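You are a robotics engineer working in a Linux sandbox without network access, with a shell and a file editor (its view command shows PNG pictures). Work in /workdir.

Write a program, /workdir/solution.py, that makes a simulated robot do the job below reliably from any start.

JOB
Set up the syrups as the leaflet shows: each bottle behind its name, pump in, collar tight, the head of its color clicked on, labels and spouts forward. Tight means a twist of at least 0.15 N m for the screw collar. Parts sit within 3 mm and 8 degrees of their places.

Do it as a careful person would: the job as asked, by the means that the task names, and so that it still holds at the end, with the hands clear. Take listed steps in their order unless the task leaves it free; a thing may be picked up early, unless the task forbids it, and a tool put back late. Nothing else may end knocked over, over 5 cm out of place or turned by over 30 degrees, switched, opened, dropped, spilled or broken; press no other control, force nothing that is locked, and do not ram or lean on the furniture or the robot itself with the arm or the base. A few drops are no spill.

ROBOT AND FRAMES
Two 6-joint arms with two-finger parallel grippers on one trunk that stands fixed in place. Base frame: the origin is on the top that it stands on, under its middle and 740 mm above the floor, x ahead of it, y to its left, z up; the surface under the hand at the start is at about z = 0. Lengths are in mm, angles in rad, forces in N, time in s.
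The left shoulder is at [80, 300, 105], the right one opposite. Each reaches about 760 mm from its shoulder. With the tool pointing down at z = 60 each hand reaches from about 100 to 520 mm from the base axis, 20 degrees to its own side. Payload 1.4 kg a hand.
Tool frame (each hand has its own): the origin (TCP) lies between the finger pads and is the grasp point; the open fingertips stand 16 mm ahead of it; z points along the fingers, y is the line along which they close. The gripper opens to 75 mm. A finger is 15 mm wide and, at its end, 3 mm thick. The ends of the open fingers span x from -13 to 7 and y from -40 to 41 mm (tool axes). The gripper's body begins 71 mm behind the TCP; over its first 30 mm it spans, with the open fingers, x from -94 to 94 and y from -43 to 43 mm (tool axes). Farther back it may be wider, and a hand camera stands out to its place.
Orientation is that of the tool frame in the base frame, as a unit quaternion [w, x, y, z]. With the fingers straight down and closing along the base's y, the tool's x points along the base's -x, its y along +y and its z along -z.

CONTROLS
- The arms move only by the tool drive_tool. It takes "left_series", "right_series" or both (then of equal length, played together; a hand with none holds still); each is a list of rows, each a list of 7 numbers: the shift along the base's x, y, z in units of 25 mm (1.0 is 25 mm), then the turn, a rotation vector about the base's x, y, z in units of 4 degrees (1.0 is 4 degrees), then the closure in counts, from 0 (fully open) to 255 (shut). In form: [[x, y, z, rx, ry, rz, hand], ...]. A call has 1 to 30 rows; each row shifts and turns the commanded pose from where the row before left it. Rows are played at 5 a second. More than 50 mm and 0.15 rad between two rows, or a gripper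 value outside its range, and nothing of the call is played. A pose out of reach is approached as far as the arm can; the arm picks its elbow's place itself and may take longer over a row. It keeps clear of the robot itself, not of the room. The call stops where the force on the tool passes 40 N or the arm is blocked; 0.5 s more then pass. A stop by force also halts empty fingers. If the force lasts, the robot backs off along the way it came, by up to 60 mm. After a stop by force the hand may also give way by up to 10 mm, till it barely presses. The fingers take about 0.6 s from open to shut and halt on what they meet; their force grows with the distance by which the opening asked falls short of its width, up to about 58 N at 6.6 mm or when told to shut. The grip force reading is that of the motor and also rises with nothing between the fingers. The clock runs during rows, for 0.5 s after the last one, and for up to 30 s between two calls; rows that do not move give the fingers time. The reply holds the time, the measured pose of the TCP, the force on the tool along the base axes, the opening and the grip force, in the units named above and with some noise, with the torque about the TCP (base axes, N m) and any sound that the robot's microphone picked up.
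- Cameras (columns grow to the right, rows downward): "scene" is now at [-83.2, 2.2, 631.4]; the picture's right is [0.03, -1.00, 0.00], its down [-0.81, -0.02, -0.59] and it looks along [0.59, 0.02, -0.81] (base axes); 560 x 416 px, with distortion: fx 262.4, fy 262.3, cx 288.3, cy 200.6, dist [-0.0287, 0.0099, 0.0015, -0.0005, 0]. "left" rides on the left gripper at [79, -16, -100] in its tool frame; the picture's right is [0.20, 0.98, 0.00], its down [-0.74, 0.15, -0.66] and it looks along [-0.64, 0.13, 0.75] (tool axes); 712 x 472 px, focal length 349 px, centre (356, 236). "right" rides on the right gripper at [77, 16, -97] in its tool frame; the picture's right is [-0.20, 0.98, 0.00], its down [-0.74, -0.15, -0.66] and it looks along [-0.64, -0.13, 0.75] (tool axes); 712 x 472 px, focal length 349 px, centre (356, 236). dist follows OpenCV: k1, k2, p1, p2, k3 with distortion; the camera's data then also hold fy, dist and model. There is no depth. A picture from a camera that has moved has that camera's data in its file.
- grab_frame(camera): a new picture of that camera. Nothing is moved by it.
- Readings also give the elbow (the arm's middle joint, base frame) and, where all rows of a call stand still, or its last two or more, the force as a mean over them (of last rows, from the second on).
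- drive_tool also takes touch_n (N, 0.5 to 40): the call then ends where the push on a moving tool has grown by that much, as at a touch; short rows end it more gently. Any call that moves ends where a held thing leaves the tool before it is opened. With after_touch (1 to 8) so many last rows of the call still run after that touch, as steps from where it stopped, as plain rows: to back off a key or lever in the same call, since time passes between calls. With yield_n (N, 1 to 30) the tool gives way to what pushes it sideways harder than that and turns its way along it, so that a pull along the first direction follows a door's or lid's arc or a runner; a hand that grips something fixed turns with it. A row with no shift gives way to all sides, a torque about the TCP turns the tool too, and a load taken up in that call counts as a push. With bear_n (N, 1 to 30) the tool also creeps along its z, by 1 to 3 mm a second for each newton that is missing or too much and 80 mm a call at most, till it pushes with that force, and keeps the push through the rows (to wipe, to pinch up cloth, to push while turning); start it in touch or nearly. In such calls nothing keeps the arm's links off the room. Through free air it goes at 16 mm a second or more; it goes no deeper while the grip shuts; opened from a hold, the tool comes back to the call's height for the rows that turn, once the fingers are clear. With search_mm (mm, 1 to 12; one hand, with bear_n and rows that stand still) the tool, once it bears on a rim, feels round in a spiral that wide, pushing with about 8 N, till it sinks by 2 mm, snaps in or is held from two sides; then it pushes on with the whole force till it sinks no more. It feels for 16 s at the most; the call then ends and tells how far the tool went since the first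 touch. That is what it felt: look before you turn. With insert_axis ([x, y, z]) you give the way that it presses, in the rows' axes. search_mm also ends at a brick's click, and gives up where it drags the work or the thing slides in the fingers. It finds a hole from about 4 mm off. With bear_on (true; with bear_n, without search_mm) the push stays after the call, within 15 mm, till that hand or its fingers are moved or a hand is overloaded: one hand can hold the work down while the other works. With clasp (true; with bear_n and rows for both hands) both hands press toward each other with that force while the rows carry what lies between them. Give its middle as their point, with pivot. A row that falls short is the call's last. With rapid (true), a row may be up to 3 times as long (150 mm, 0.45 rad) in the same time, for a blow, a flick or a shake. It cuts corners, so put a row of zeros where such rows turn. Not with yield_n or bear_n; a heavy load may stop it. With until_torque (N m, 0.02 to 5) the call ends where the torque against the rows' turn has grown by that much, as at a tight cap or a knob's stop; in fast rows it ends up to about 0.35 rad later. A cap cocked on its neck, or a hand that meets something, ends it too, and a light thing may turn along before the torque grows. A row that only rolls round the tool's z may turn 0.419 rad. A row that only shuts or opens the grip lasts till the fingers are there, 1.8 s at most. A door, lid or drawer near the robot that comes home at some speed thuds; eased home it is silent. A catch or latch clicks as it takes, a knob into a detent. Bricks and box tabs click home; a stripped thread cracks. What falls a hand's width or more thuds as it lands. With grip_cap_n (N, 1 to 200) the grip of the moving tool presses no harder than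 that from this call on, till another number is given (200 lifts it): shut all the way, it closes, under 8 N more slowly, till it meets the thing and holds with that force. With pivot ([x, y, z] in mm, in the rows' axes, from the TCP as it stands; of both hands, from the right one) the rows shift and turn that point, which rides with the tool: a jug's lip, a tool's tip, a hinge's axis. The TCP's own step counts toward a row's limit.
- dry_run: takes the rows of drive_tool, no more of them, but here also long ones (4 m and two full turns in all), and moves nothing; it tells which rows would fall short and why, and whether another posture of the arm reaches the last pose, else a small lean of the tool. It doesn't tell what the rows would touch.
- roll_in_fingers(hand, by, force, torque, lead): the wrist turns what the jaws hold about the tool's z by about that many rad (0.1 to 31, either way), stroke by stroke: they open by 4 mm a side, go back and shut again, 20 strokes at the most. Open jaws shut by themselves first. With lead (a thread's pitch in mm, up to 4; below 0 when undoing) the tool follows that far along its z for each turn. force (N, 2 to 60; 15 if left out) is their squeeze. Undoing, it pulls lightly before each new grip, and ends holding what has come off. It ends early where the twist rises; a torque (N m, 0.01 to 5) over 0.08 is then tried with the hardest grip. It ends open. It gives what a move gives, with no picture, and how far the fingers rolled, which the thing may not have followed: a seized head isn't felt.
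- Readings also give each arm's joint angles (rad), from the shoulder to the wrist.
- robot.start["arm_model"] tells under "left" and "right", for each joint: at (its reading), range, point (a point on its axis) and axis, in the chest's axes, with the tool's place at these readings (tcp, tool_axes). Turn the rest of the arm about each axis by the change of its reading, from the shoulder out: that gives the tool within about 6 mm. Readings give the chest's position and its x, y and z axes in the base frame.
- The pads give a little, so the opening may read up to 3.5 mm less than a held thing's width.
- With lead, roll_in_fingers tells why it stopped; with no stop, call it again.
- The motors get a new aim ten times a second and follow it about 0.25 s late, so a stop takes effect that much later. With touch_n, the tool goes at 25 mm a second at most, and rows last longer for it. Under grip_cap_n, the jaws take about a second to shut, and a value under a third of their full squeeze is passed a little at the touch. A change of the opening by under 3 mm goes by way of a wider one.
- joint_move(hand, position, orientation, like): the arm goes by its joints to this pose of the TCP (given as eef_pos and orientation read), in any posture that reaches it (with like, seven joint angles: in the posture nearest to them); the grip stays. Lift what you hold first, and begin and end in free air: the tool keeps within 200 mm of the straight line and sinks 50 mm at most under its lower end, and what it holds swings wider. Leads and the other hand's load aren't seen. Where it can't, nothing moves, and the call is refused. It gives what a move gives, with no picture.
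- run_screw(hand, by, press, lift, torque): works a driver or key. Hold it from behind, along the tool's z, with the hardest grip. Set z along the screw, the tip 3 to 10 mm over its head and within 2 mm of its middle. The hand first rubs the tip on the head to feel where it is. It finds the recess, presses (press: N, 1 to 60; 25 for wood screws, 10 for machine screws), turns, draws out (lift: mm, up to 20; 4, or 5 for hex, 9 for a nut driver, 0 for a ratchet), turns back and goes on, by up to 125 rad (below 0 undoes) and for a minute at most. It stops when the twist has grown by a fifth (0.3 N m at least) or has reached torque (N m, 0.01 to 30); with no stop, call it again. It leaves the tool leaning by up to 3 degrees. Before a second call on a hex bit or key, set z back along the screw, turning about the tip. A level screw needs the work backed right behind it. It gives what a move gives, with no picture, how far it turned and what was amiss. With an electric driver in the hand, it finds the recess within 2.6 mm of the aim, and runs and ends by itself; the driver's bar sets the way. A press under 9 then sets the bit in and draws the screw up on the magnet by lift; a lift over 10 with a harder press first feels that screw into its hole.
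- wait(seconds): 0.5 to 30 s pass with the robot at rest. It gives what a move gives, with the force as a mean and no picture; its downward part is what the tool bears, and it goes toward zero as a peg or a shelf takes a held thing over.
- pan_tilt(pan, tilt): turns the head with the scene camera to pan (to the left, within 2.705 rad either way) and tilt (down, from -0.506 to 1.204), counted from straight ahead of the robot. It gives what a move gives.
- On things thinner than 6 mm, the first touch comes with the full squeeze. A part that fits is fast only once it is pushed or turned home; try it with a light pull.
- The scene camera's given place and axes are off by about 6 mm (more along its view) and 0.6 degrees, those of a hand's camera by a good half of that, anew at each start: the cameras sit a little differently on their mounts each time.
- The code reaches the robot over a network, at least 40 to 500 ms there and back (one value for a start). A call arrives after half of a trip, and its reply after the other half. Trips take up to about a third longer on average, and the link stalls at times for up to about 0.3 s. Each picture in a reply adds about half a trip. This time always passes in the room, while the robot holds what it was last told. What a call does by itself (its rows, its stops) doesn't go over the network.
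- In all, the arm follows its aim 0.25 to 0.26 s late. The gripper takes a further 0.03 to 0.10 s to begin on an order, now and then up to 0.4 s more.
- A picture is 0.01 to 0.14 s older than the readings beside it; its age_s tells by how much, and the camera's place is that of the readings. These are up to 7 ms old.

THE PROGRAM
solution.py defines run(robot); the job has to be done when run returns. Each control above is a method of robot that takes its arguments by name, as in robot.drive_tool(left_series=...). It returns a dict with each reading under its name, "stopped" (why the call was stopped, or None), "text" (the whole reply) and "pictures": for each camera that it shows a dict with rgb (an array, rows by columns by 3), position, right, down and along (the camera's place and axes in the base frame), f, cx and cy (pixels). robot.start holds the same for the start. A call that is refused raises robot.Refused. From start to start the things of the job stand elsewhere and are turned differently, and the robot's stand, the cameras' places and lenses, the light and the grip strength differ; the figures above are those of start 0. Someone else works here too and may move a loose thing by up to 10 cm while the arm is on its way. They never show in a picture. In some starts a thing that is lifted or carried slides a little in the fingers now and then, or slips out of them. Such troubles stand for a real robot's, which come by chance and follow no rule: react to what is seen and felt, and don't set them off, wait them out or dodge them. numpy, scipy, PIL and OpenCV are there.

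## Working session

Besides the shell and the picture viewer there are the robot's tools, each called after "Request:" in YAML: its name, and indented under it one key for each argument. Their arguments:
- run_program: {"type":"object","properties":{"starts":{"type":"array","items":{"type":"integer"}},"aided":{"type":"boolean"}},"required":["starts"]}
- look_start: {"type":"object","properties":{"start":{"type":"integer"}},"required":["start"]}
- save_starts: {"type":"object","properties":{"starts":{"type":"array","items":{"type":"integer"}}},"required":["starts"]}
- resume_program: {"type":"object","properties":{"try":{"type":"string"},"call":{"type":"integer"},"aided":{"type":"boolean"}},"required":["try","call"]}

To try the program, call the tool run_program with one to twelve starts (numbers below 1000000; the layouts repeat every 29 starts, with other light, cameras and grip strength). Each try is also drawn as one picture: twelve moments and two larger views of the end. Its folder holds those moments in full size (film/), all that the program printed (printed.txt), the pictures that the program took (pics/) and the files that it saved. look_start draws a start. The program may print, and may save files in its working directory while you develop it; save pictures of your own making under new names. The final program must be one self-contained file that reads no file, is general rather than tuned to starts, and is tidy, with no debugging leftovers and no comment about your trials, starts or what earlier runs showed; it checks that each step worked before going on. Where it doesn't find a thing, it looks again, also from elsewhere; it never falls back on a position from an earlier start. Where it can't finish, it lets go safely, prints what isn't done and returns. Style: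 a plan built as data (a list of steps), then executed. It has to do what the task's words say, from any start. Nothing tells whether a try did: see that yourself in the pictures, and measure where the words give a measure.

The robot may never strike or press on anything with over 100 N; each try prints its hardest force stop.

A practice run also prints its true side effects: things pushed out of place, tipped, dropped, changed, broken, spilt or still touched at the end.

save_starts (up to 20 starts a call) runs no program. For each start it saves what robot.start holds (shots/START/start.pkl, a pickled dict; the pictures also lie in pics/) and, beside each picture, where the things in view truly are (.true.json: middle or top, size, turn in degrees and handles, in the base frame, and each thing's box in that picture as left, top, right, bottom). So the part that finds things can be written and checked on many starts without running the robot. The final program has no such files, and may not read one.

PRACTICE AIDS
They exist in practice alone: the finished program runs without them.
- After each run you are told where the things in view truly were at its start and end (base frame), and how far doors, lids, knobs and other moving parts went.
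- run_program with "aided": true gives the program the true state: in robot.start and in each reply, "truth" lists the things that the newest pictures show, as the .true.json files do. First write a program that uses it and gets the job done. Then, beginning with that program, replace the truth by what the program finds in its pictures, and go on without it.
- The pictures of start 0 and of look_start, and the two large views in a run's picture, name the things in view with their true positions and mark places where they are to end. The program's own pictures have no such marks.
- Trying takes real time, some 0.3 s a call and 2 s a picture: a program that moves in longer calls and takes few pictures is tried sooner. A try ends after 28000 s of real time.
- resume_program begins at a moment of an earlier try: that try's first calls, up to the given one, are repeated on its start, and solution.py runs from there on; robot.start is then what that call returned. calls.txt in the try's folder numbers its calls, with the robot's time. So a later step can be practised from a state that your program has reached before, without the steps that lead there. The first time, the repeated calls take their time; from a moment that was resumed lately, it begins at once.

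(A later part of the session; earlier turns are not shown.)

```bash
cd /workdir && wc -l src/*.py && cat src/10_base.py src/45_space.py
```

```text
   198 src/10_base.py
   276 src/20_view.py
   123 src/30_shapes.py
   234 src/40_calib.py
   203 src/45_space.py
   149 src/50_arm.py
   154 src/55_things.py
   280 src/60_world.py
   451 src/70_handling.py
   242 src/80_job.py
  2310 total
import itertools
import re
from dataclasses import dataclass, field
from types import SimpleNamespace

import cv2
import numpy as np
from scipy.sparse.csgraph import dijkstra
from scipy.spatial.distance import cdist
from scipy.spatial.transform import Rotation

DEG = np.pi / 180
UP = np.array([0.0, 0.0, 1.0])


class Failure(Exception):
    """A step could not be done as planned."""


class Missing(Failure):
    """A thing does not show where it should be."""

    def __init__(self, thing):
        super().__init__(f"the {thing} is not where it should be")
        self.thing = thing


# ---------------------------------------------------------------- geometry

def rot_x(a):
    c, s = np.cos(a), np.sin(a)
    return np.array([[1, 0, 0], [0, c, -s], [0, s, c]])


def rot_y(a):
    c, s = np.cos(a), np.sin(a)
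    return np.array([[c, 0, s], [0, 1, 0], [-s, 0, c]])


def rot_z(a):
    c, s = np.cos(a), np.sin(a)
    return np.array([[c, -s, 0], [s, c, 0], [0, 0, 1]])


def turn_matrix(vector):
    return cv2.Rodrigues(np.asarray(vector, float))[0]


def turn_vector(matrix):
    return Rotation.from_matrix(matrix).as_rotvec()


def vec(*numbers):
    return np.array(numbers, float)


def norm(v):
    return np.linalg.norm(v, axis=-1)


def unit(v):
    return v / np.maximum(np.linalg.norm(v, axis=-1, keepdims=True), 1e-9)


def wrap(angle):
    return (angle + np.pi) % (2 * np.pi) - np.pi


def bearing(v):
    return np.arctan2(v[1], v[0])


def toward(angle):
    return vec(np.cos(angle), np.sin(angle), 0)


def ramp(x, zero, one):
    return np.clip((x - zero) / (one - zero), 0, 1)


@dataclass(frozen=True)
class Pose:
    """A rigid placement: origin p and axes R (as columns)."""
    p: np.ndarray
    R: np.ndarray = field(default_factory=lambda: np.eye(3))

    def __matmul__(self, other):
        return Pose(self.p + self.R @ other.p, self.R @ other.R)

    def __call__(self, points):
        return np.asarray(points, float) @ self.R.T + self.p

    def inverse(self):
        return Pose(-self.R.T @ self.p, self.R.T)

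    def shifted(self, by):
        return Pose(self.p + by, self.R)

    def nudged(self, x):
        """Shifted by x[:3] and turned about its own origin by x[3:], in the outer axes."""
        return Pose(self.p + x[:3], turn_matrix(x[3:6]) @ self.R)

    def swung(self, angle, about):
        """Turned about the upright line through a point."""
        return Pose(about + rot_z(angle) @ (self.p - about), rot_z(angle) @ self.R)

    def gap_to(self, other):
        return np.concatenate([other.p - self.p, turn_vector(other.R @ self.R.T)])

    @property
    def yaw(self):
        return bearing(self.R[:, 0])

    @property
    def lean(self):
        return np.arccos(np.clip(self.R[2, 2], -1, 1))


def standing(x, y, z=0.0, yaw=0.0):
    return Pose(vec(x, y, z), rot_z(yaw))


def tool_pose(point, heading, tilt):
    """The fingers lean by tilt from straight down toward heading and close on a level line."""
    return Pose(np.asarray(point, float), rot_z(heading) @ rot_y(np.pi - tilt))


def backed(tool, distance):
    return tool.shifted(-distance * tool.R[:, 2])


# -------------------------------------------------------------- kinematics

UPPER_ARM, FOREARM, FOREARM_RISE, WRIST = 264.0, 245.0, 60.0, 74.0
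SHOULDER_REACH = 20.0
TCP_FROM_WRIST = vec(44.0, 0, 166.3)
JOINT_LOW = vec(-2.58, -1.536, 0.035, -1.536, -1.43, -2.059)
JOINT_HIGH = vec(2.58, 2.059, 3.054, 1.536, 1.43, 2.059)    # the fifth stops short of the wrist's singularity
LINK_MASSES = (1.47, 0.98, 0.47, 0.4, 0.7)
SAG_PER_NM = vec(0, 0.03, 0.09, 0.22, 0.45, 0.2) * DEG
STIFFNESS = vec(270, 270, 270, 20, 20, 12) * 1e3    # N mm a radian
JOINT_PLAY = vec(0, 0, 0, 0.05, 0.1, 0) * DEG


def chain(base, q):
    """The tool's pose, a point on each joint's axis, and these axes."""
    a = rot_z(q[0])
    b = a @ rot_y(q[1])
    c = b @ rot_y(q[2])
    d = c @ rot_y(q[3])
    e = d @ rot_x(q[4]) @ rot_z(q[5])
    shoulder = base + SHOULDER_REACH * a[:, 0]
    elbow = shoulder + UPPER_ARM * b[:, 2]
    wrist = elbow + FOREARM * c[:, 2] - FOREARM_RISE * c[:, 0]
    hand = wrist + WRIST * d[:, 2]
    points = np.array([base, shoulder, elbow, wrist, hand, hand])
    axes = np.array([UP, a[:, 1], a[:, 1], a[:, 1], d[:, 0], e[:, 2]])
    return Pose(hand + e @ TCP_FROM_WRIST, e), points, axes


def solve_joints(base, pose):
    """The joint angles, elbow up, that give a tool pose; None beyond the arm's length."""
    hand = pose.p - pose.R @ TCP_FROM_WRIST - base
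    swing = bearing(hand)
    m = rot_z(-swing) @ pose.R
    pitch = (np.arctan2(m[0, 2], m[2, 2]) + 0.5) % (2 * np.pi) - 0.5
    out = np.hypot(hand[0], hand[1]) - SHOULDER_REACH - WRIST * np.sin(pitch)
    high = hand[2] - WRIST * np.cos(pitch)
    fore = np.hypot(FOREARM, FOREARM_RISE)
    cosine = (out ** 2 + high ** 2 - UPPER_ARM ** 2 - fore ** 2) / (2 * UPPER_ARM * fore)
    if abs(cosine) > 0.999:
        return None
    bend = np.arccos(cosine)
    shoulder = np.arctan2(out, high) - np.arctan2(fore * np.sin(bend), UPPER_ARM + fore * cosine)
    elbow = bend + np.arctan2(FOREARM_RISE, FOREARM)
    return vec(swing, shoulder, elbow, pitch - shoulder - elbow,
               -np.arcsin(np.clip(m[1, 2], -1, 1)), np.arctan2(m[1, 0], m[1, 1]))


def sag(base, q, load):
    """How far each joint gives under the arm's weight and a load (kg) in the fingers."""
    tool, points, axes = chain(base, q)
    centres = np.vstack([(points[1:4] + points[2:5]) / 2, points[4],
                         points[4] + tool.R @ vec(15, 0, 75), tool.p])
    weights = 9.81e-3 * vec(*LINK_MASSES, load)
    borne = np.triu(np.ones((6, 6)), -1) * weights
    lever = borne @ centres - borne.sum(1)[:, None] * points
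    torque = lever[:, 0] * axes[:, 1] - lever[:, 1] * axes[:, 0]
    return SAG_PER_NM * torque + JOINT_PLAY * np.tanh(torque / 0.1)


def joint_room(q):
    """The angle left to the nearest end of a joint's range, the stretched elbow counted as one."""
    if q is None:
        return -1.0
    return min((q - JOINT_LOW).min(), (JOINT_HIGH - q).min(), 0.5 * (q[2] - 0.36))


# ------------------------------------------------------------------ solids

@dataclass(frozen=True)
class Block:
    """A prism about its middle: half its sizes, and the radius of its upright edges."""
    pose: Pose
    half: np.ndarray
    rounding: float = 0.0

    def placed(self, pose):
        return Block(pose @ self.pose, self.half, self.rounding)


def box(x, y, z):
    low, high = np.array([x, y, z], float).T
    return Block(Pose((low + high) / 2), (high - low) / 2)


def drum(radius, low, high, x=0.0, y=0.0):
    return Block(Pose(vec(x, y, (low + high) / 2)), vec(radius, radius, (high - low) / 2), radius)


def outline_spheres(blocks):
    """Small spheres (x, y, z, radius) spread over the blocks' sides."""
    ring = np.array([toward(a) for a in np.arange(6) * np.pi / 3])
    points = np.vstack([block.pose(ring * block.half + z * UP) for block in blocks
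                        for z in np.linspace(-1, 1, int(block.half[2] / 11) + 2) * block.half[2]])
    return np.column_stack([points, np.full(len(points), 2.0)])


class Solids:
    """Blocks and spheres, packed for many questions at once."""

    def __init__(self, blocks, spheres=()):
        self.middles = np.array([b.pose.p for b in blocks], np.float32)
        self.axes = np.array([b.pose.R for b in blocks], np.float32)
        self.halves = np.array([b.half for b in blocks], np.float32)[:, None]
        self.roundings = np.array([b.rounding for b in blocks], np.float32)[:, None]
        self.spheres = np.reshape(spheres, (-1, 4))

    def _local(self, points):
        return (np.asarray(points, np.float32) - self.middles[:, None]) @ self.axes

    def distance(self, points):
        """From each point to the nearest solid; below zero inside."""
        x, y, z = np.moveaxis(abs(self._local(points)) - self.halves, 2, 0)

        def outside(a, b):
            return np.hypot(np.maximum(a, 0), np.maximum(b, 0)) + np.minimum(np.maximum(a, b), 0)

        nearest = outside(outside(x + self.roundings, y + self.roundings) - self.roundings, z).min(0)
        return np.minimum(nearest, sphere_distance(points, self.spheres))

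    def hide(self, view, points):
        """Which points lie in a block or behind a block or an arm, as a view shows them."""
        eye = view.camera.p
        start = self._local(eye[None])
        ray = self._local(points) - start
        ray[abs(ray) < 1e-4] = 1e-4
        a, b = (-self.halves - start) / ray, (self.halves - start) / ray
        enter, leave = np.maximum(np.minimum(a, b).max(2), 0), np.minimum(np.maximum(a, b).min(2), 1)
        flat = ray[..., :2]
        closest = np.clip(-(start[..., :2] * flat).sum(2) / (flat ** 2).sum(2), enter, leave)
        in_drum = norm(start[..., :2] + closest[..., None] * flat) < self.roundings
        hidden = ((enter < leave) & (in_drum | (self.roundings == 0))).any(0)
        ray, centres = points - eye, view.arms[:, None, :3] - eye
        closest = np.clip((centres * ray).sum(2) / (ray ** 2).sum(1), 0, 1)
        return hidden | (norm(centres - closest[..., None] * ray) < view.arms[:, 3:] + 2).any(0)


def sphere_distance(points, spheres):
    if not len(spheres):
        return np.full(len(points), 1e3)
    return (cdist(points, spheres[:, :3]) - spheres[:, 3]).min(1)


# Spheres (x, y, z, radius) in the tool frame; a finger's y counts from its inner face.
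FINGER_SPHERES = np.array([
    (3, 1.5, 13, 3), (-4, 1.5, 13, 3), (2, 2, 4, 4), (-9, 2, 4, 4),
    (1, 3, -6, 5), (-9, 3, -6, 5), (-19, 2, -6, 5), (-1, 5, -18, 7), (-14, 4, -18, 7), (-28, 3, -18, 7),
    (-3, 9, -33, 10), (-20, 7, -33, 10), (-38, 5, -33, 10),
    (-6, 13, -52, 14), (-30, 12, -52, 14), (-55, 10, -52, 14), (-74, 10, -63, 13)])
PALM_SPHERES = np.array([(x, y, -74, 16) for x in (-7, -31, -55, -79) for y in (-35, -12, 12, 35)]
                        + [(-44, 0, z, 35) for z in (-105, -135, -170)]
                        + [(0, 0, -122, 15), (28, 0, -119, 15), (56, 0, -114, 19)], float)
FINGERTIPS = 8          # the first spheres of a body, which may come close to the table
UPPER_ARM_SPHERES = 5   # its last ones


def body_spheres(model, q, opening):
    """The true pose of the tool, and spheres that hold the whole arm."""
    tool, (_, shoulder, elbow, wrist, hand, _), axes = chain(np.zeros(3), q + model.errors[:6])
    finger = FINGER_SPHERES + (0, opening / 2, 0, 0)
    on_tool = np.vstack([np.stack([finger, finger * (1, -1, 1, 1)], 1).reshape(-1, 4), PALM_SPHERES,
                         np.r_[model.mount()((0, 0, -12)), 22]])
    rise = elbow + FOREARM_RISE * unit(np.cross(wrist - elbow, axes[2]))
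    links = ([(hand - 52 * axes[4], 40), (wrist, 46), ((wrist + hand) / 2 - 38 * axes[4], 42)]
             + [(wrist + t * (rise - wrist), 38 + 8 * t) for t in (0.2, 0.4, 0.6, 0.8, 0.95)] + [(elbow, 62)]
             + [(shoulder + t * (elbow - shoulder), 42) for t in (0, 0.2, 0.4, 0.6, 0.8)])
    foot = model.foot()
    centres = foot(np.vstack([tool(on_tool[:, :3]), [centre for centre, _ in links]]))
    return foot @ tool, np.column_stack([centres, np.r_[on_tool[:, 3], [r for _, r in links]]])


HAND_SPHERES = 2 * len(FINGER_SPHERES) + len(PALM_SPHERES) + 1
JOINT_TRAVEL = vec(420, 420, 380, 240, 190, 110)    # about how far a joint moves the hand, mm a radian
FLIGHT_MARGIN = 20.0


def leaned_to_reach(model, pose, room=4 * DEG):
    """The pose with its fingers leaned away from the shoulder just enough to be in reach."""
    axis = unit(np.cross(pose.p - model.base, UP))
    for lean in np.arange(0, 75, 4) * DEG:
        leaned = pose.nudged(np.r_[0, 0, 0, lean * axis])
        if joint_room(model.motors_for(leaned)) > room:
            return leaned
    return None


class Space:
    """The room that an arm has among solids. load: the blocks it holds, in its tool frame."""

    def __init__(self, model, solids, opening, load=(), most_lean=np.pi):
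        self.model, self.solids, self.opening = model, solids, opening
        self.load = outline_spheres(load) if load else np.zeros((0, 4))
        self.load_up = load[0].pose.R[:, 2] if load else UP
        self.most_lean = most_lean
        # The farther a part lies from the fingers, the less well its place is known.
        self.berths = np.repeat([0, 3, 8, 0, 6], [2 * len(FINGER_SPHERES), len(PALM_SPHERES), 1, len(self.load), 11])

    def gaps(self, q):
        """The clearance of each sphere of the arm and its load."""
        tool, spheres = body_spheres(self.model, q, self.opening)
        upper_arm = spheres[-UPPER_ARM_SPHERES:]
        spheres = np.vstack([spheres[:HAND_SPHERES], np.c_[tool(self.load[:, :3]), self.load[:, 3]],
                             spheres[HAND_SPHERES:-UPPER_ARM_SPHERES], upper_arm[3:]])
        gaps = self.solids.distance(spheres[:, :3]) - self.berths
        gaps[FINGERTIPS:] = np.minimum(gaps, spheres[:, 2])[FINGERTIPS:]
        carried = HAND_SPHERES + len(self.load)
        gaps[:carried] = np.minimum(gaps[:carried], sphere_distance(spheres[:carried, :3], upper_arm))
        upset = (tool.R @ self.load_up)[2] < np.cos(self.most_lean) - 1e-6
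        return gaps - spheres[:, 3] - 1e3 * upset

    def strain(self, poses, least_gap=0.0, least_room=3.5 * DEG):
        """A cost that grows as poses near a solid or a joint's end; infinite where they meet one."""
        room, gaps = np.pi, 1e3
        for pose in poses:
            q = self.model.motors_for(pose)
            room = min(room, joint_room(q))
            if room < least_room:
                return np.inf
            gaps = np.minimum(gaps, self.gaps(q))
            if gaps.min() < least_gap:
                return np.inf
        return np.sqrt(np.exp(-gaps / 4).sum()) + 2 * np.exp(-room / (5 * DEG))

    def _waypoint(self, start, goal, random):
        share = np.clip(random.uniform(-0.3, 1.3), 0, 1)
        pose = self.model.tool(start + share * (goal - start))
        size = random.choice([0.3, 0.6, 1.2])
        back = unit((self.model.base - pose.p) * (1, 1, 0)) * random.uniform(-20, 150)
        shift = back + np.r_[random.normal(0, 45, 2), random.uniform(-30, 190)]
        pose = pose.nudged(size * np.r_[shift, 0, 0, random.normal(0, 0.4)])
        pose = leaned_to_reach(self.model, pose, 2 * DEG)
        return None if pose is None else self.model.motors_for(pose)

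    def route(self, start, goal):
        """Closely spaced joint angles from start to goal that keep clear of everything; or None."""
        ends = [(q, self.gaps(q) - 1.5) for q in (start, goal)]

        def free(q):
            needed = np.min([gaps + 0.12 * norm((q - end) * JOINT_TRAVEL) for end, gaps in ends], 0)
            return (self.gaps(q) >= np.minimum(needed, margin)).all()

        def leg(a, b):
            return np.linspace(a, b, int(norm((b - a) * JOINT_TRAVEL) / 14) + 2)[1:]

        random, nodes = np.random.default_rng(0), [start, goal]
        for pose in map(self.model.tool, (start, goal)):
            ways_out = map(self.model.motors_for, (backed(pose, 60), pose.shifted(60 * UP)))
            nodes += [q for q in ways_out if joint_room(q) > 0]
        for margin, count in ((FLIGHT_MARGIN, 0), (FLIGHT_MARGIN, 120), (12, 250)):
            nodes += [q for q in (self._waypoint(start, goal, random) for _ in range(count))
                      if q is not None and free(q)]
            lengths, passed = cdist(nodes * JOINT_TRAVEL, nodes * JOINT_TRAVEL) + 25, set()
            lengths **= 1.1
            for _ in range(500):
                before = dijkstra(lengths, indices=1, return_predecessors=True)[1]
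                if before[0] < 0:
                    break
                legs = [(0, before[0])]
                while legs[-1][1] != 1:
                    legs.append((legs[-1][1], before[legs[-1][1]]))
                for a, b in set(legs) - passed:
                    if all(map(free, random.permutation(leg(nodes[a], nodes[b])))):
                        passed.add((a, b))
                    else:
                        lengths[a, b] = lengths[b, a] = 0
                if passed.issuperset(legs):
                    return np.vstack([leg(nodes[a], nodes[b]) for a, b in legs])
        return None
```

```bash
cd /workdir && cat src/50_arm.py src/55_things.py
```

```text
# ------------------------------------------------------------------ motion

FULL_OPENING = 75.0
ROW_UNITS = vec(25, 25, 25, 4 * DEG, 4 * DEG, 4 * DEG)
ROW_TURN = 0.125
BLOCKED_LAG = 12.0
STICTION = vec(0.08, 0.05, 0.08, 0.4, 0.4, 0.4) * DEG   # how far a moving joint trails its order


def paced(path, step):
    """Rows along a path of close poses, at most step mm apart, that start and stop gently."""
    gaps = np.array([a.gap_to(b) for a, b in zip(path, path[1:])])
    marks = np.cumsum(np.r_[0, np.maximum(norm(gaps[:, :3]) / step, norm(gaps[:, 3:]) / ROW_TURN) + 1e-6])
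    count = int(np.ceil(marks[-1] + min(2.0, 2 * marks[-1])))
    speeds = np.minimum(np.minimum(np.arange(1, count + 1), np.arange(count, 0, -1)), 3)
    places = np.interp(np.cumsum(speeds) / speeds.sum() * marks[-1], marks, np.arange(len(path)))
    whole = np.minimum(places.astype(int), len(gaps) - 1)
    return [path[k].nudged(gaps[k] * (t - k)) for k, t in zip(whole, places)]


class Link:
    """The robot with its latest readings."""

    def __init__(self, robot):
        self.robot, self.reading = robot, robot.start
        self.snaps = 0

    def call(self, control, **arguments):
        try:
            reply = getattr(self.robot, control)(**arguments)
        except self.robot.Refused as refusal:
            raise Failure(f"{control} was refused: {refusal}") from refusal
        if "clock" in reply:
            self.reading = reply
        self.snaps += bool(re.search(r"heard:.*(snap|click)", reply["text"]))
        return reply


class Arm:
    """Moves one hand by its true pose, as the arm's model gives it."""

    def __init__(self, link, hand):
        self.link, self.hand = link, hand
        self.side = 1 if hand == "left" else -1
        self.model = ArmModel(link.reading, hand)
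        self.closure = 0
        self.take_reading_as_order()

    def take_reading_as_order(self):
        self.order, self.aimed, self.drag = read_pose(self.link.reading, self.hand), self.q, np.zeros(6)

    def trim_order(self):
        """The rows are relative, so their sum drifts; in free air the reading tells where it has got to."""
        gap = chain(self.model.base, self.aimed)[0].gap_to(read_pose(self.link.reading, self.hand))
        self.order = self.order.nudged(0.25 * gap)

    def read(self, name):
        return np.array(self.link.reading[f"{self.hand}_{name}"])

    @property
    def opening(self):
        return float(self.read("gripper_width"))

    @property
    def q(self):
        return solve_joints(self.model.base, read_pose(self.link.reading, self.hand))

    @property
    def pose(self):
        return self.model.tool(self.q)

    @property
    def aim(self):
        return self.model.tool(self.aimed)

    def spheres(self, pose=None, opening=None):
        q = self.q if pose is None else self.model.motors_for(pose)
        if q is None:
            raise Failure(f"a pose is out of the {self.hand} arm's reach")
        return body_spheres(self.model, q, opening or self.opening)[1]

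    def give(self):
        """The shift and turn of the aim that make the blocked hand press down by one newton more."""
        tool, points, axes = chain(self.model.base, self.q)
        slopes = np.hstack([np.cross(axes, tool.p - points), axes])
        return -(slopes[:, 2] / STIFFNESS) @ slopes

    def _row(self, q):
        self.drag = np.clip(self.drag + (q - self.aimed) / (0.15 * DEG), -1, 1)
        before, self.aimed = self.order, q
        self.order = chain(self.model.base, q + self.drag * STICTION)[0]
        return (before.gap_to(self.order) / ROW_UNITS).tolist() + [self.closure]

    def play(self, poses, **options):
        """Send poses as rows; a stop of any kind ends the motion."""
        angles = [self.model.motors_for(pose) for pose in poses]
        if min(map(joint_room, angles)) < min(0, joint_room(self.aimed) - 0.005):
            raise Failure(f"a pose is out of the {self.hand} arm's reach")
        for first in range(0, len(angles), 30):
            rows = [self._row(q) for q in angles[first:first + 30]]
            reply = self.link.call("drive_tool", **{self.hand + "_series": rows}, **options)
            shortfalls = re.findall(r"short by ([\d.]+) mm and ([\d.]+) rad", reply["text"])
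            if reply["stopped"] or any(float(mm) > 15 or float(rad) > 0.2 for mm, rad in shortfalls):
                self.take_reading_as_order()
                raise Failure(f"the {self.hand} arm stopped: {reply['stopped'] or 'out of reach'}")

    def follow(self, path, step=30, rest=1):
        rows = paced([self.aim] + path, step)
        self.play(rows + rows[-1:] * rest)

    def line(self, goal, step=15, rest=1):
        self.follow([goal], step, rest)

    def shift(self, by, step=15, rest=1):
        self.line(self.aim.shifted(by), step, rest)

    def settle(self, goal, tolerance=0.7, point=np.zeros(3), step=15, tries=7, height_tolerance=2.0):
        """Steer by the readings until a point of the tool frame is where the goal puts it."""
        for attempt in range(tries):
            gap = self.pose.gap_to(goal)
            miss = goal(point) - self.pose(point)
            straight = norm(gap[3:]) < 1.2 * DEG
            if norm(miss[:2]) < tolerance and abs(miss[2]) < height_tolerance and straight:
                break
            if norm(self.aim.p - self.pose.p) > BLOCKED_LAG + 20 * self.model.load:
                raise Failure(f"something holds the {self.hand} hand back")
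            if attempt and straight:
                gap = np.r_[miss * (1, 1, abs(miss[2]) > height_tolerance / 2), 0, 0, 0]
            self.line(self.aim.nudged(gap * (0.65 if norm(miss) < 4 else 1)), step)

    def set_opening(self, width):
        """Takes effect with the next rows. Gives whether that is a change."""
        before, self.closure = self.closure, int(np.clip(255 * (1 - width / FULL_OPENING), 0, 255))
        return self.closure != before

    def open(self, width=FULL_OPENING):
        if self.set_opening(width):
            self.play([self.aim] * 2)

    def shut(self, force):
        self.set_opening(0)
        self.play([self.aim] * 3, grip_cap_n=force)
        return self.opening

    def look(self):
        picture = self.link.call("grab_frame", camera=self.hand)["pictures"][self.hand]
        return self.model.view(picture, self.opening)


# ------------------------------------------------------------------ things

LEAFLET_LEAN = np.arctan2(LEAFLET_DEPTH, LEAFLET_HEIGHT)
BLOCKS = {
    "bottle": [drum(BOTTLE_RADIUS, 0, 120), drum(21, 120, 133), drum(NECK_RADIUS, 133, BOTTLE_HEIGHT)],
    "pump": [drum(3, 0, 78), drum(9, 78, PUMP_FLANGE), drum(13, PUMP_FLANGE, PUMP_FLANGE + 2),
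             drum(7, PUMP_FLANGE, PUMP_BOSS), drum(4, PUMP_BOSS, PUMP_LENGTH)],
    "collar": [drum(COLLAR_RADIUS, 0, COLLAR_HEIGHT)],
    "head": [drum(HEAD_RADIUS, 0, HEAD_HEIGHT), box((-SPOUT_LENGTH, -10), (-3.5, 3.5), (11, 22))],
    "rack": [box((BOARD_FRONT, BOARD_BACK), (-BOARD_HALF, BOARD_HALF), (0, BOARD_TOP)),
             Block(Pose(vec(-42, 0, 23), rot_y(45 * DEG)), vec(4, 158, 14))]
    + [drum(CUP_RADIUS + 1, BOARD_TOP, CUP_RIM, *cup_offset(slot)[:2]) for slot in range(4)],
    "stand": [box((-TRAY_HALF, TRAY_HALF), (-STAND_HALF, STAND_HALF), (0, 5)),
              box((-SHELF_HALF, SHELF_HALF), (-STAND_HALF, STAND_HALF), (STAND_TOP - 5, STAND_TOP))]
    + [box((-SHELF_HALF, SHELF_HALF), (y - 3, y + 3), (0, STAND_TOP)) for y in (-107.5, 107.5)],
    "leaflet": [Block(Pose(vec(LEAFLET_DEPTH / 2 + 5, 0, LEAFLET_HEIGHT / 2), rot_y(LEAFLET_LEAN)),
                      vec(8, LEAFLET_HALF, np.hypot(LEAFLET_DEPTH, LEAFLET_HEIGHT) / 2)),
                box((0, 195), (-LEAFLET_HALF, LEAFLET_HALF), (0, 5))],
}


def hole_pose(hole):
    return standing(0, (1.5 - hole) * PUMP_SPACING, STAND_TOP - PUMP_FLANGE)


class Thing:
    """A thing on the table, or in a host that takes it along: another thing or a hand."""

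    def __init__(self, kind, shape, flavour=""):
        self.kind, self.shape, self.flavour = kind, shape, flavour
        self.has_corners = kind not in ("bottle", "pump", "collar")
        self.host, self.local = None, standing(0, 0)
        self.names = ()         # of a rack: the flavours on its tags
        self.sealed = False     # of a bottle: whether its collar is tight
        self.screwed = 0.0      # of a collar: how far it has been turned

    def __str__(self):
        return f"{self.flavour} {self.kind}".strip()

    @property
    def pose(self):
        return self.host.pose @ self.local if self.host else self.local

    @pose.setter
    def pose(self, pose):
        self.local = self.host.pose.inverse() @ pose if self.host else pose

    def hand_to(self, host):
        pose = self.pose
        self.host = host
        self.pose = pose

    def rides_on(self, host):
        return self.host is host or isinstance(self.host, Thing) and self.host.rides_on(host)

    def blocks(self, pose=None):
        pose = pose or self.pose
        return [block.placed(pose) for block in BLOCKS[self.kind]]


# ----------------------------------------------------------------- finding

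TABLE_LOW, TABLE_HIGH = vec(70, -630), vec(700, 630)
SURE = 0.33     # the share of a shape's edges that has to show


def nearest_views(views, shape, pose, count):
    """The views that show most of a shape, and from closest."""
    def worth(view):
        points = drawn_edges(view, shape, pose)[0]
        return view.shows(view.project(points)).mean() / norm(points.mean(0) - view.camera.p)

    worths = np.array([worth(view) for view in views])
    return [views[k] for k in np.argsort(-worths)[:count] if worths[k] > 0]


def presence(shape, pose, views, solids):
    """How well a shape's edges show at a pose (0 to 1), and how much of it the views hold in all."""
    total = np.sum([edge_evidence(v, shape, pose, 2.5, solids.hide) for v in views] + [[[0], [0]]], 0)
    return total[0, 0] / (total[1, 0] + 0.15), total[1, 0]


def search(shape, views, solids, yaws=(0.0,), step=6.0, low=TABLE_LOW, high=TABLE_HIGH, rise=0.0):
    """Where a shape stands on the table: (presence, pose) of each likely place, the best first.

    rise: how far the table's height may be off."""
    side = 18
    shifts = step * (np.mgrid[:side, :side, :1].reshape(3, -1).T - (side / 2, side / 2, 0))
    tiles = [np.arange(a, b, side * step) + side * step / 2 for a, b in zip(low, high)]
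    guesses = []
    for x, y in itertools.product(*tiles):
        places = vec(x, y, 0) + shifts
        free = (solids.distance(places + 12 * UP) > 8) & (places[:, :2] <= high).all(1)
        worths = np.array([v.shows(v.project(places + 30 * UP)).mean() / norm(v.camera.p - (x, y, 0))
                           for v in views])
        near = [views[k] for k in np.argsort(-worths)[:6] if worths[k] > 0]
        for yaw in yaws if near else ():
            met, seen = np.sum([edge_evidence(v, shape, standing(x, y, 0, yaw), 0.7 * step, solids.hide, shifts)
                                for v in near], 0)
            scores = free * met / (seen + 0.4)
            guesses += [(scores[k], standing(*places[k], yaw)) for k in np.argsort(-scores)[:12]]
    tried, found = [], []
    for score, guess in sorted(guesses, key=lambda entry: -entry[0]):
        if score < 0.2 or len(tried) == 10:
            break
        if all(norm(guess.p - other.p) > 3 * step for other in tried):
            tried.append(guess)
            near = nearest_views(views, shape, guess, 6)
            if near:
                spread = (step, step, rise, 0, 0, 4 * (len(yaws) > 1))
                pose = fit_shape(shape, guess, spread, near, hidden=solids.hide).pose
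                found.append((presence(shape, pose, near, solids)[0], pose))
    found.sort(key=lambda entry: -entry[0])
    return [(score, pose) for k, (score, pose) in enumerate(found)
            if all(norm((pose.p - other.p)[:2]) > 22 for _, other in found[:k])]


def spout_yaw(head, views, solids):
    yaws = np.arange(0, 360, 5) * DEG
    shape, views = spout_shape(head.flavour), nearest_views(views, head.shape, head.pose, 5)
    return yaws[np.argmax([presence(shape, standing(*head.pose.p, yaw), views, solids)[0] for yaw in yaws])]


def label_yaw(bottle, views, solids):
    """A bottle's yaw from where its sleeve shows and where the label covers it, and the doubt left."""
    angles = np.arange(360) * DEG
    around = np.array([toward(a) for a in angles])
    votes = np.zeros(360)
    for view in views:
        rings = bottle.pose(np.outer((91, 78, 64, 52), UP))[:, None] + BOTTLE_RADIUS * around
        pixels = view.project(rings)
        sleeve = view.sample(bottle.flavour, pixels)
        seen = view.shows(pixels) & ~solids.hide(view, rings.reshape(-1, 3)).reshape(4, -1)
        to_eye = view.camera.p - rings[2]
        weight = ramp((unit(to_eye) * around).sum(1), 0.2, 0.7) * (200 / norm(to_eye)) ** 2
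        votes += weight * seen[0] * (seen[1:] * (sleeve[0] * (1 - sleeve[1:]) - sleeve[1:])).mean(0)
    covered = abs(wrap(angles[:, None] + np.pi - angles)) < LABEL_HALF
    scores = covered @ votes
    likely = angles[scores >= scores.max() - max(0.8 * abs(votes).max(), 1e-6)]
    yaw = np.angle(np.exp(1j * likely).sum())
    return yaw, abs(wrap(likely - yaw)).max()


def tag_names(rack, views):
    """The flavours on the rack's tags, from left to right."""
    x, z = np.mean([TAG_FOOT, TAG_TOP], 0)
    spots = rack([[cup_offset(slot) + (x + d, y, z + d) for y in range(-30, 31, 10) for d in (-6, 6)]
                  for slot in range(4)])
    seen = {name: sum((v.sample(name, v.project(spots)) * v.shows(v.project(spots))).sum(1) for v in views)
            for name in FLAVOURS}
    return max(itertools.permutations(FLAVOURS),
               key=lambda names: sum(seen[name][slot] for slot, name in enumerate(names)))
```

```bash
cd /workdir && cat src/60_world.py
```

```text
# ------------------------------------------------------------------- world

SAFE_HEIGHT = 235.0
# Poses of the left hand above everything, mirrored for the right one:
# bearing and distance from the arm's base, tilt, and heading counted from that bearing.
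REST = (65, 230, 0, 0)
SURVEY = ((40, 390, 0, -85), (55, 220, 0, -105), (30, 170, 0, 0), (5, 200, 0, 80), (-50, 230, 0, 105),
          (-52, 400, 0, 75), (-48, 400, 28, 30), (-40, 420, 58, 10), (-62, 380, 0, -75),
          (-15, 340, 0, -90), (0, 340, 48, -20), (-60, 330, 62, 45), (-50, 150, 0, -10), (-10, 160, 0, -10))
# For the search: the grid's step, and the yaws to try in degrees.
SEARCHES = {"bottle": (7, [0]), "collar": (6, [0]), "head": (6, [0]), "rack": (10, range(-24, 25, 4)),
            "stand": (10, range(-50, 51, 5)), "leaflet": (12, range(-18, 19, 3))}
OUTLINES = {"bottle": sleeve_shape, "head": head_body_shape}


class World:
    """The arms and what is known of the things round them."""

    def __init__(self, robot):
        self.link = Link(robot)
        self.arms = [Arm(self.link, hand) for hand in ("left", "right")]
        self.things = []
        self.fixed = [drum(50, 0, 80), drum(35, 80, 300, -30)]
        for arm in self.arms:
            x, y, _ = arm.model.base
            self.fixed += [box((x - 40, x + 40), (y - 103, y + 103), (0, 6)), drum(55, 0, 130, x, y),
                           box((-900, 900), sorted((700 * arm.side, 900 * arm.side)), (0, 900))]
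        self.unseen = [box((100, 900), (-900, 900), (0, 180)), box((480, 900), (-900, 900), (0, 280))]
        self.head_camera_error = Pose(np.zeros(3))
        self.open_views = {}

    def other(self, arm):
        return self.arms[arm is self.arms[0]]

    def every(self, kind):
        return [thing for thing in self.things if thing.kind == kind]

    def the(self, kind, flavour=""):
        for thing in self.every(kind):
            if thing.flavour == flavour:
                return thing
        raise Failure(f"the {flavour} {kind} was not found".replace("  ", " "))

    def part_of(self, host, kind=None):
        return next((t for t in self.things if t.host is host and kind in (None, t.kind)), None)

    def with_riders(self, thing):
        return [thing] + [t for t in self.things if t.rides_on(thing)]

    def solids(self, without=(), more=(), spheres=()):
        blocks = [block for thing in self.things if thing not in without for block in thing.blocks()]
        return Solids(self.fixed + self.unseen + blocks + list(more), spheres)

    def space(self, arm, alone=False):
        """The room for an arm as it is now, with what it holds."""
        held = self.part_of(arm)
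        solids = self.solids([held], spheres=() if alone else self.other(arm).spheres())
        if held is None:
            return Space(arm.model, solids, arm.opening)
        most_lean = held.pose.lean + 8 * DEG if held.kind == "bottle" else np.pi
        return Space(arm.model, solids, arm.opening, held.blocks(held.local), most_lean)

    # ---- moving about

    def fly(self, arm, pose):
        """Take a hand to a pose round whatever is in the way. Gives whether there was a way."""
        goal = arm.model.motors_for(pose)
        if joint_room(goal) < 0:
            return False
        if norm((goal - arm.aimed) * JOINT_TRAVEL) < 1:
            return True
        route = self.space(arm).route(arm.aimed, goal)
        if route is None:
            return False
        arm.follow([arm.model.tool(q) for q in route], 26 if self.part_of(arm) else 35, 2)
        if not arm.model.load:
            arm.trim_order()
        return True

    def travel(self, arm, pose, may_send_away=True):
        """Take a hand to a pose, sending the other one off if need be."""
        if may_send_away:
            self.make_room(arm, [pose], 8)
            if self.fly(arm, pose):
                return
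            self.park(self.other(arm), False)
        if not self.fly(arm, pose):
            raise Failure(f"the {arm.hand} arm has no free way")

    def make_room(self, arm, poses, margin=25):
        other = self.other(arm)
        spheres = np.vstack([arm.spheres(pose) for pose in poses])
        if (sphere_distance(spheres[:, :3], other.spheres()) - spheres[:, 3]).min() < margin:
            self.park(other, False)

    def park(self, arm, may_send_away=True):
        self.travel(arm, self.high_pose(arm, *REST), may_send_away)

    @staticmethod
    def high_pose(arm, angle, distance, tilt, heading):
        point = arm.model.base * (1, 1, 0) + distance * toward(arm.side * angle * DEG) + SAFE_HEIGHT * UP
        return leaned_to_reach(arm.model, tool_pose(point, arm.side * (angle + heading) * DEG, tilt * DEG))

    # ---- looking

    def look(self, arm):
        view = arm.look()
        view.arms = np.vstack([self.other(arm).spheres(), arm.spheres()[-UPPER_ARM_SPHERES:]])
        return view

    def overview(self):
        picture = self.link.call("grab_frame", camera="scene")["pictures"]["scene"]
        view = View(picture, self.head_camera_error @ read_camera(picture))
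        view.arms = np.vstack([arm.spheres() for arm in self.arms])
        return view

    def aim_camera(self, arm, marks, subjects, liked, keep_off=()):
        """Take a hand to where its camera has some marks in plain sight.

        liked: the headings to look along; keep_off: spheres where the other arm will be."""
        if self.part_of(arm):
            return False
        template, mount = self.open_views[arm], arm.model.mount()
        keep_off = np.vstack([np.reshape(keep_off, (-1, 4)), self.other(arm).spheres()])
        space = Space(arm.model, self.solids(spheres=keep_off), FULL_OPENING)
        screens, middle = self.solids(subjects), marks.mean(0)
        poses = [arm.aim]
        for heading, tilt, distance, drop in itertools.product(
                range(-130, 131, 13), range(5, 96, 15), (190, 240, 310), (0, 30)):
            tool = tool_pose(middle, heading * DEG, tilt * DEG)
            poses.append(tool.shifted(-tool.R @ (mount.p + distance * unit(vec(drop - 10, 0, 0) - mount.p))))
        options = []
        for pose in poses:
            q, camera = arm.model.motors_for(pose), pose @ mount
            if joint_room(q) > 3 * DEG:
                framed = template.shows(template.project(marks, camera))
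                off = abs(wrap(bearing(middle - camera.p) - np.array(liked))).min()
                way = norm((q - arm.aimed) * JOINT_TRAVEL)
                cost = 1.5 * off ** 2 + norm(middle - camera.p) / 250 + way / 3000 + 0.1 * (way > 1)
                options.append((cost + 4 * (1 - framed.mean()), framed, pose))
        best = []
        for cost, framed, pose in sorted(options, key=lambda option: option[0]):
            if len(best) == 6 and cost >= best[-1][0]:
                break
            hidden = screens.hide(SimpleNamespace(camera=pose @ mount, arms=keep_off), marks)
            cost += 4 * (framed & hidden).mean() + 2 * space.strain([pose], 10)
            if cost < np.inf and (framed & ~hidden).mean() > 0.3:
                best = sorted(best + [(cost, pose)], key=lambda option: option[0])[:6]
        arm.open()
        return any(self.fly(arm, pose) for _, pose in best[:1] + best[2::3])

    # ---- knowing where things are

    def survey(self):
        """Look at the whole table with both hands, calibrate them, and find everything."""
        for arm in self.arms:
            pose = arm.pose
            arm.follow([leaned_to_reach(arm.model, pose.shifted(z * UP))
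                        for z in np.linspace(0, SAFE_HEIGHT - pose.p[2], 5)[1:]], 25)
        self.link.call("pan_tilt", pan=0.0, tilt=0.95)
        views = self.tour(SURVEY)
        calibration = Calibration([arm.model for arm in self.arms], views)
        unseen, self.unseen = self.unseen, []
        try:
            self.find_all(views, calibration)
        finally:
            self.unseen = unseen
        self.unseen = [box((max(self.the("leaflet").pose.p[0] + 200,
                                *(t.pose.p[0] + 60 for t in self.things)), 1200), (-900, 900), (0, 900))]
        view, origin = self.overview(), Pose(np.zeros(3))
        fit = fit_shape(joined_shape(self.things, origin), origin, (12, 12, 12, 1, 1, 1), [view],
                        (14, 12, 9, 6, 4, 3, 2), Solids(self.fixed).hide, Pose(view.camera.p))
        self.head_camera_error = fit.pose.inverse()

    def tour(self, stops):
        views = []
        self.park(self.arms[1])
        for arm in self.arms:
            for stop in stops:
                self.travel(arm, self.high_pose(arm, *stop))
                views.append(self.look(arm))
            self.open_views[arm] = views[-1]
            self.park(arm)
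        return views

    def find_all(self, views, calibration):
        def add(kind, shape, flavour="", count=1, rise=0.0):
            for pose in self.places_of(Thing(kind, shape, flavour), views, rise=rise)[:count]:
                self.things.append(Thing(kind, shape, flavour))
                self.things[-1].pose = pose

        for name in FLAVOURS:
            add("bottle", bottle_shape(name), name, rise=10)
        add("rack", rack_shape(["colour"] * 4), rise=10)
        rack = self.the("rack")
        rack.names = tag_names(rack.pose, views)
        rack.shape = rack_shape(rack.names)
        calibration.anchor(self.things)
        add("leaflet", leaflet_shape)
        add("stand", stand_shape)
        add("collar", collar_shape, count=4)
        for name in FLAVOURS:
            add("head", head_shape(name), name)
        for thing in self.things:
            self.find_front(thing, views)
        calibration.anchor(self.things)
        for stand in self.every("stand"):
            for hole in range(4):
                self.things.append(Thing("pump", pump_shape))
                self.things[-1].host, self.things[-1].local = stand, hole_pose(hole)

    def places_of(self, thing, views, within=None, rise=0.0, least=SURE):
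        """Where a thing may stand, the likeliest place first; within so many mm of where it was."""
        step, yaws = SEARCHES[thing.kind]
        shape = OUTLINES[thing.kind](thing.flavour) if thing.kind in OUTLINES else thing.shape
        region = (thing.pose.p[:2] - within, thing.pose.p[:2] + within) if within else (TABLE_LOW, TABLE_HIGH)
        found = search(shape, views, self.solids(self.with_riders(thing)),
                       thing.pose.yaw + np.array(yaws) * DEG, step, *region, rise)
        return [pose for score, pose in found if score > least]

    def find_front(self, thing, views):
        """Find which way a head's spout or a bottle's label points. Gives the doubt left."""
        solids, doubt = self.solids([thing]), 0.0
        if thing.kind == "head":
            guess = standing(*thing.pose.p, spout_yaw(thing, views, solids))
            yaw = fit_shape(thing.shape, guess, (1, 1, 1, 0, 0, 5), nearest_views(views, thing.shape, guess, 5),
                            (5, 3, 2), solids.hide).pose.yaw - thing.pose.yaw
        elif thing.kind == "bottle":
            yaw, doubt = label_yaw(thing, views, solids)
            yaw -= thing.pose.yaw
        else:
            return doubt
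        thing.pose = thing.pose.swung(yaw, thing.pose.p)
        return doubt

    def sighted(self, things, views, spread=(3, 3, 1, 0, 0, 2), reaches=(9, 6, 4, 3, 2)):
        """The pose of the first of some things that sit together, as views show it; or None."""
        first, solids = things[0], self.solids(things)
        shape = joined_shape(things, first.pose)
        spread = (*spread[:5], spread[5] * first.has_corners)
        pose = fit_shape(shape, first.pose, spread, views, reaches, solids.hide).pose
        return pose if presence(shape, pose, views, solids)[0] > 0.25 else None

    def take_stock(self, view):
        """Look for whatever is no longer where it should show in a view. Gives what has moved."""
        moved = []
        for thing in [t for t in self.things if t.host is None and t.kind in SEARCHES]:
            solids = self.solids([thing])
            score, seen = presence(thing.shape, thing.pose, [view], solids)
            if seen < 0.4 or score > 0.45 or view.tool and norm(thing.pose.p - view.camera.p) > 450:
                continue
            nearby = fit_shape(thing.shape, thing.pose, (3, 3, 2, 0, 0, 0), [view], (5, 3, 2), solids.hide).pose
            if norm(nearby.p - thing.pose.p) < 7:
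                score = max(score, presence(thing.shape, nearby, [view], solids)[0])
            places = self.places_of(thing, [view], 125, least=max(0.42, score + 0.2)) if score < 0.4 else []
            if places and norm(places[0].p - thing.pose.p) > 7:
                print(f"The {thing} has been moved.")
                thing.pose = places[0]
                moved.append(thing)
        return moved

    def hunt(self, thing):
        """Find a thing again that is not where it was, looking from ever more places."""
        views = []
        for arm in sorted(self.arms, key=lambda arm: norm(arm.model.base - thing.pose.p)):
            marks = thing.pose.p * (1, 1, 0) + [70 * toward(a) + 20 * UP for a in range(6)]
            if self.aim_camera(arm, marks, [thing], [bearing(thing.pose.p - arm.model.base)]):
                views.append(self.look(arm))
            self.park(arm)
        places = self.places_of(thing, views + [self.overview()], 160)
        if not places:
            views += self.tour(SURVEY)
            places = self.places_of(thing, views)
        if not places:
            self.things = [t for t in self.things if t not in self.with_riders(thing)]
            raise Failure(f"the {thing} is nowhere to be seen")
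        thing.pose = places[0]
        self.find_front(thing, views)
```

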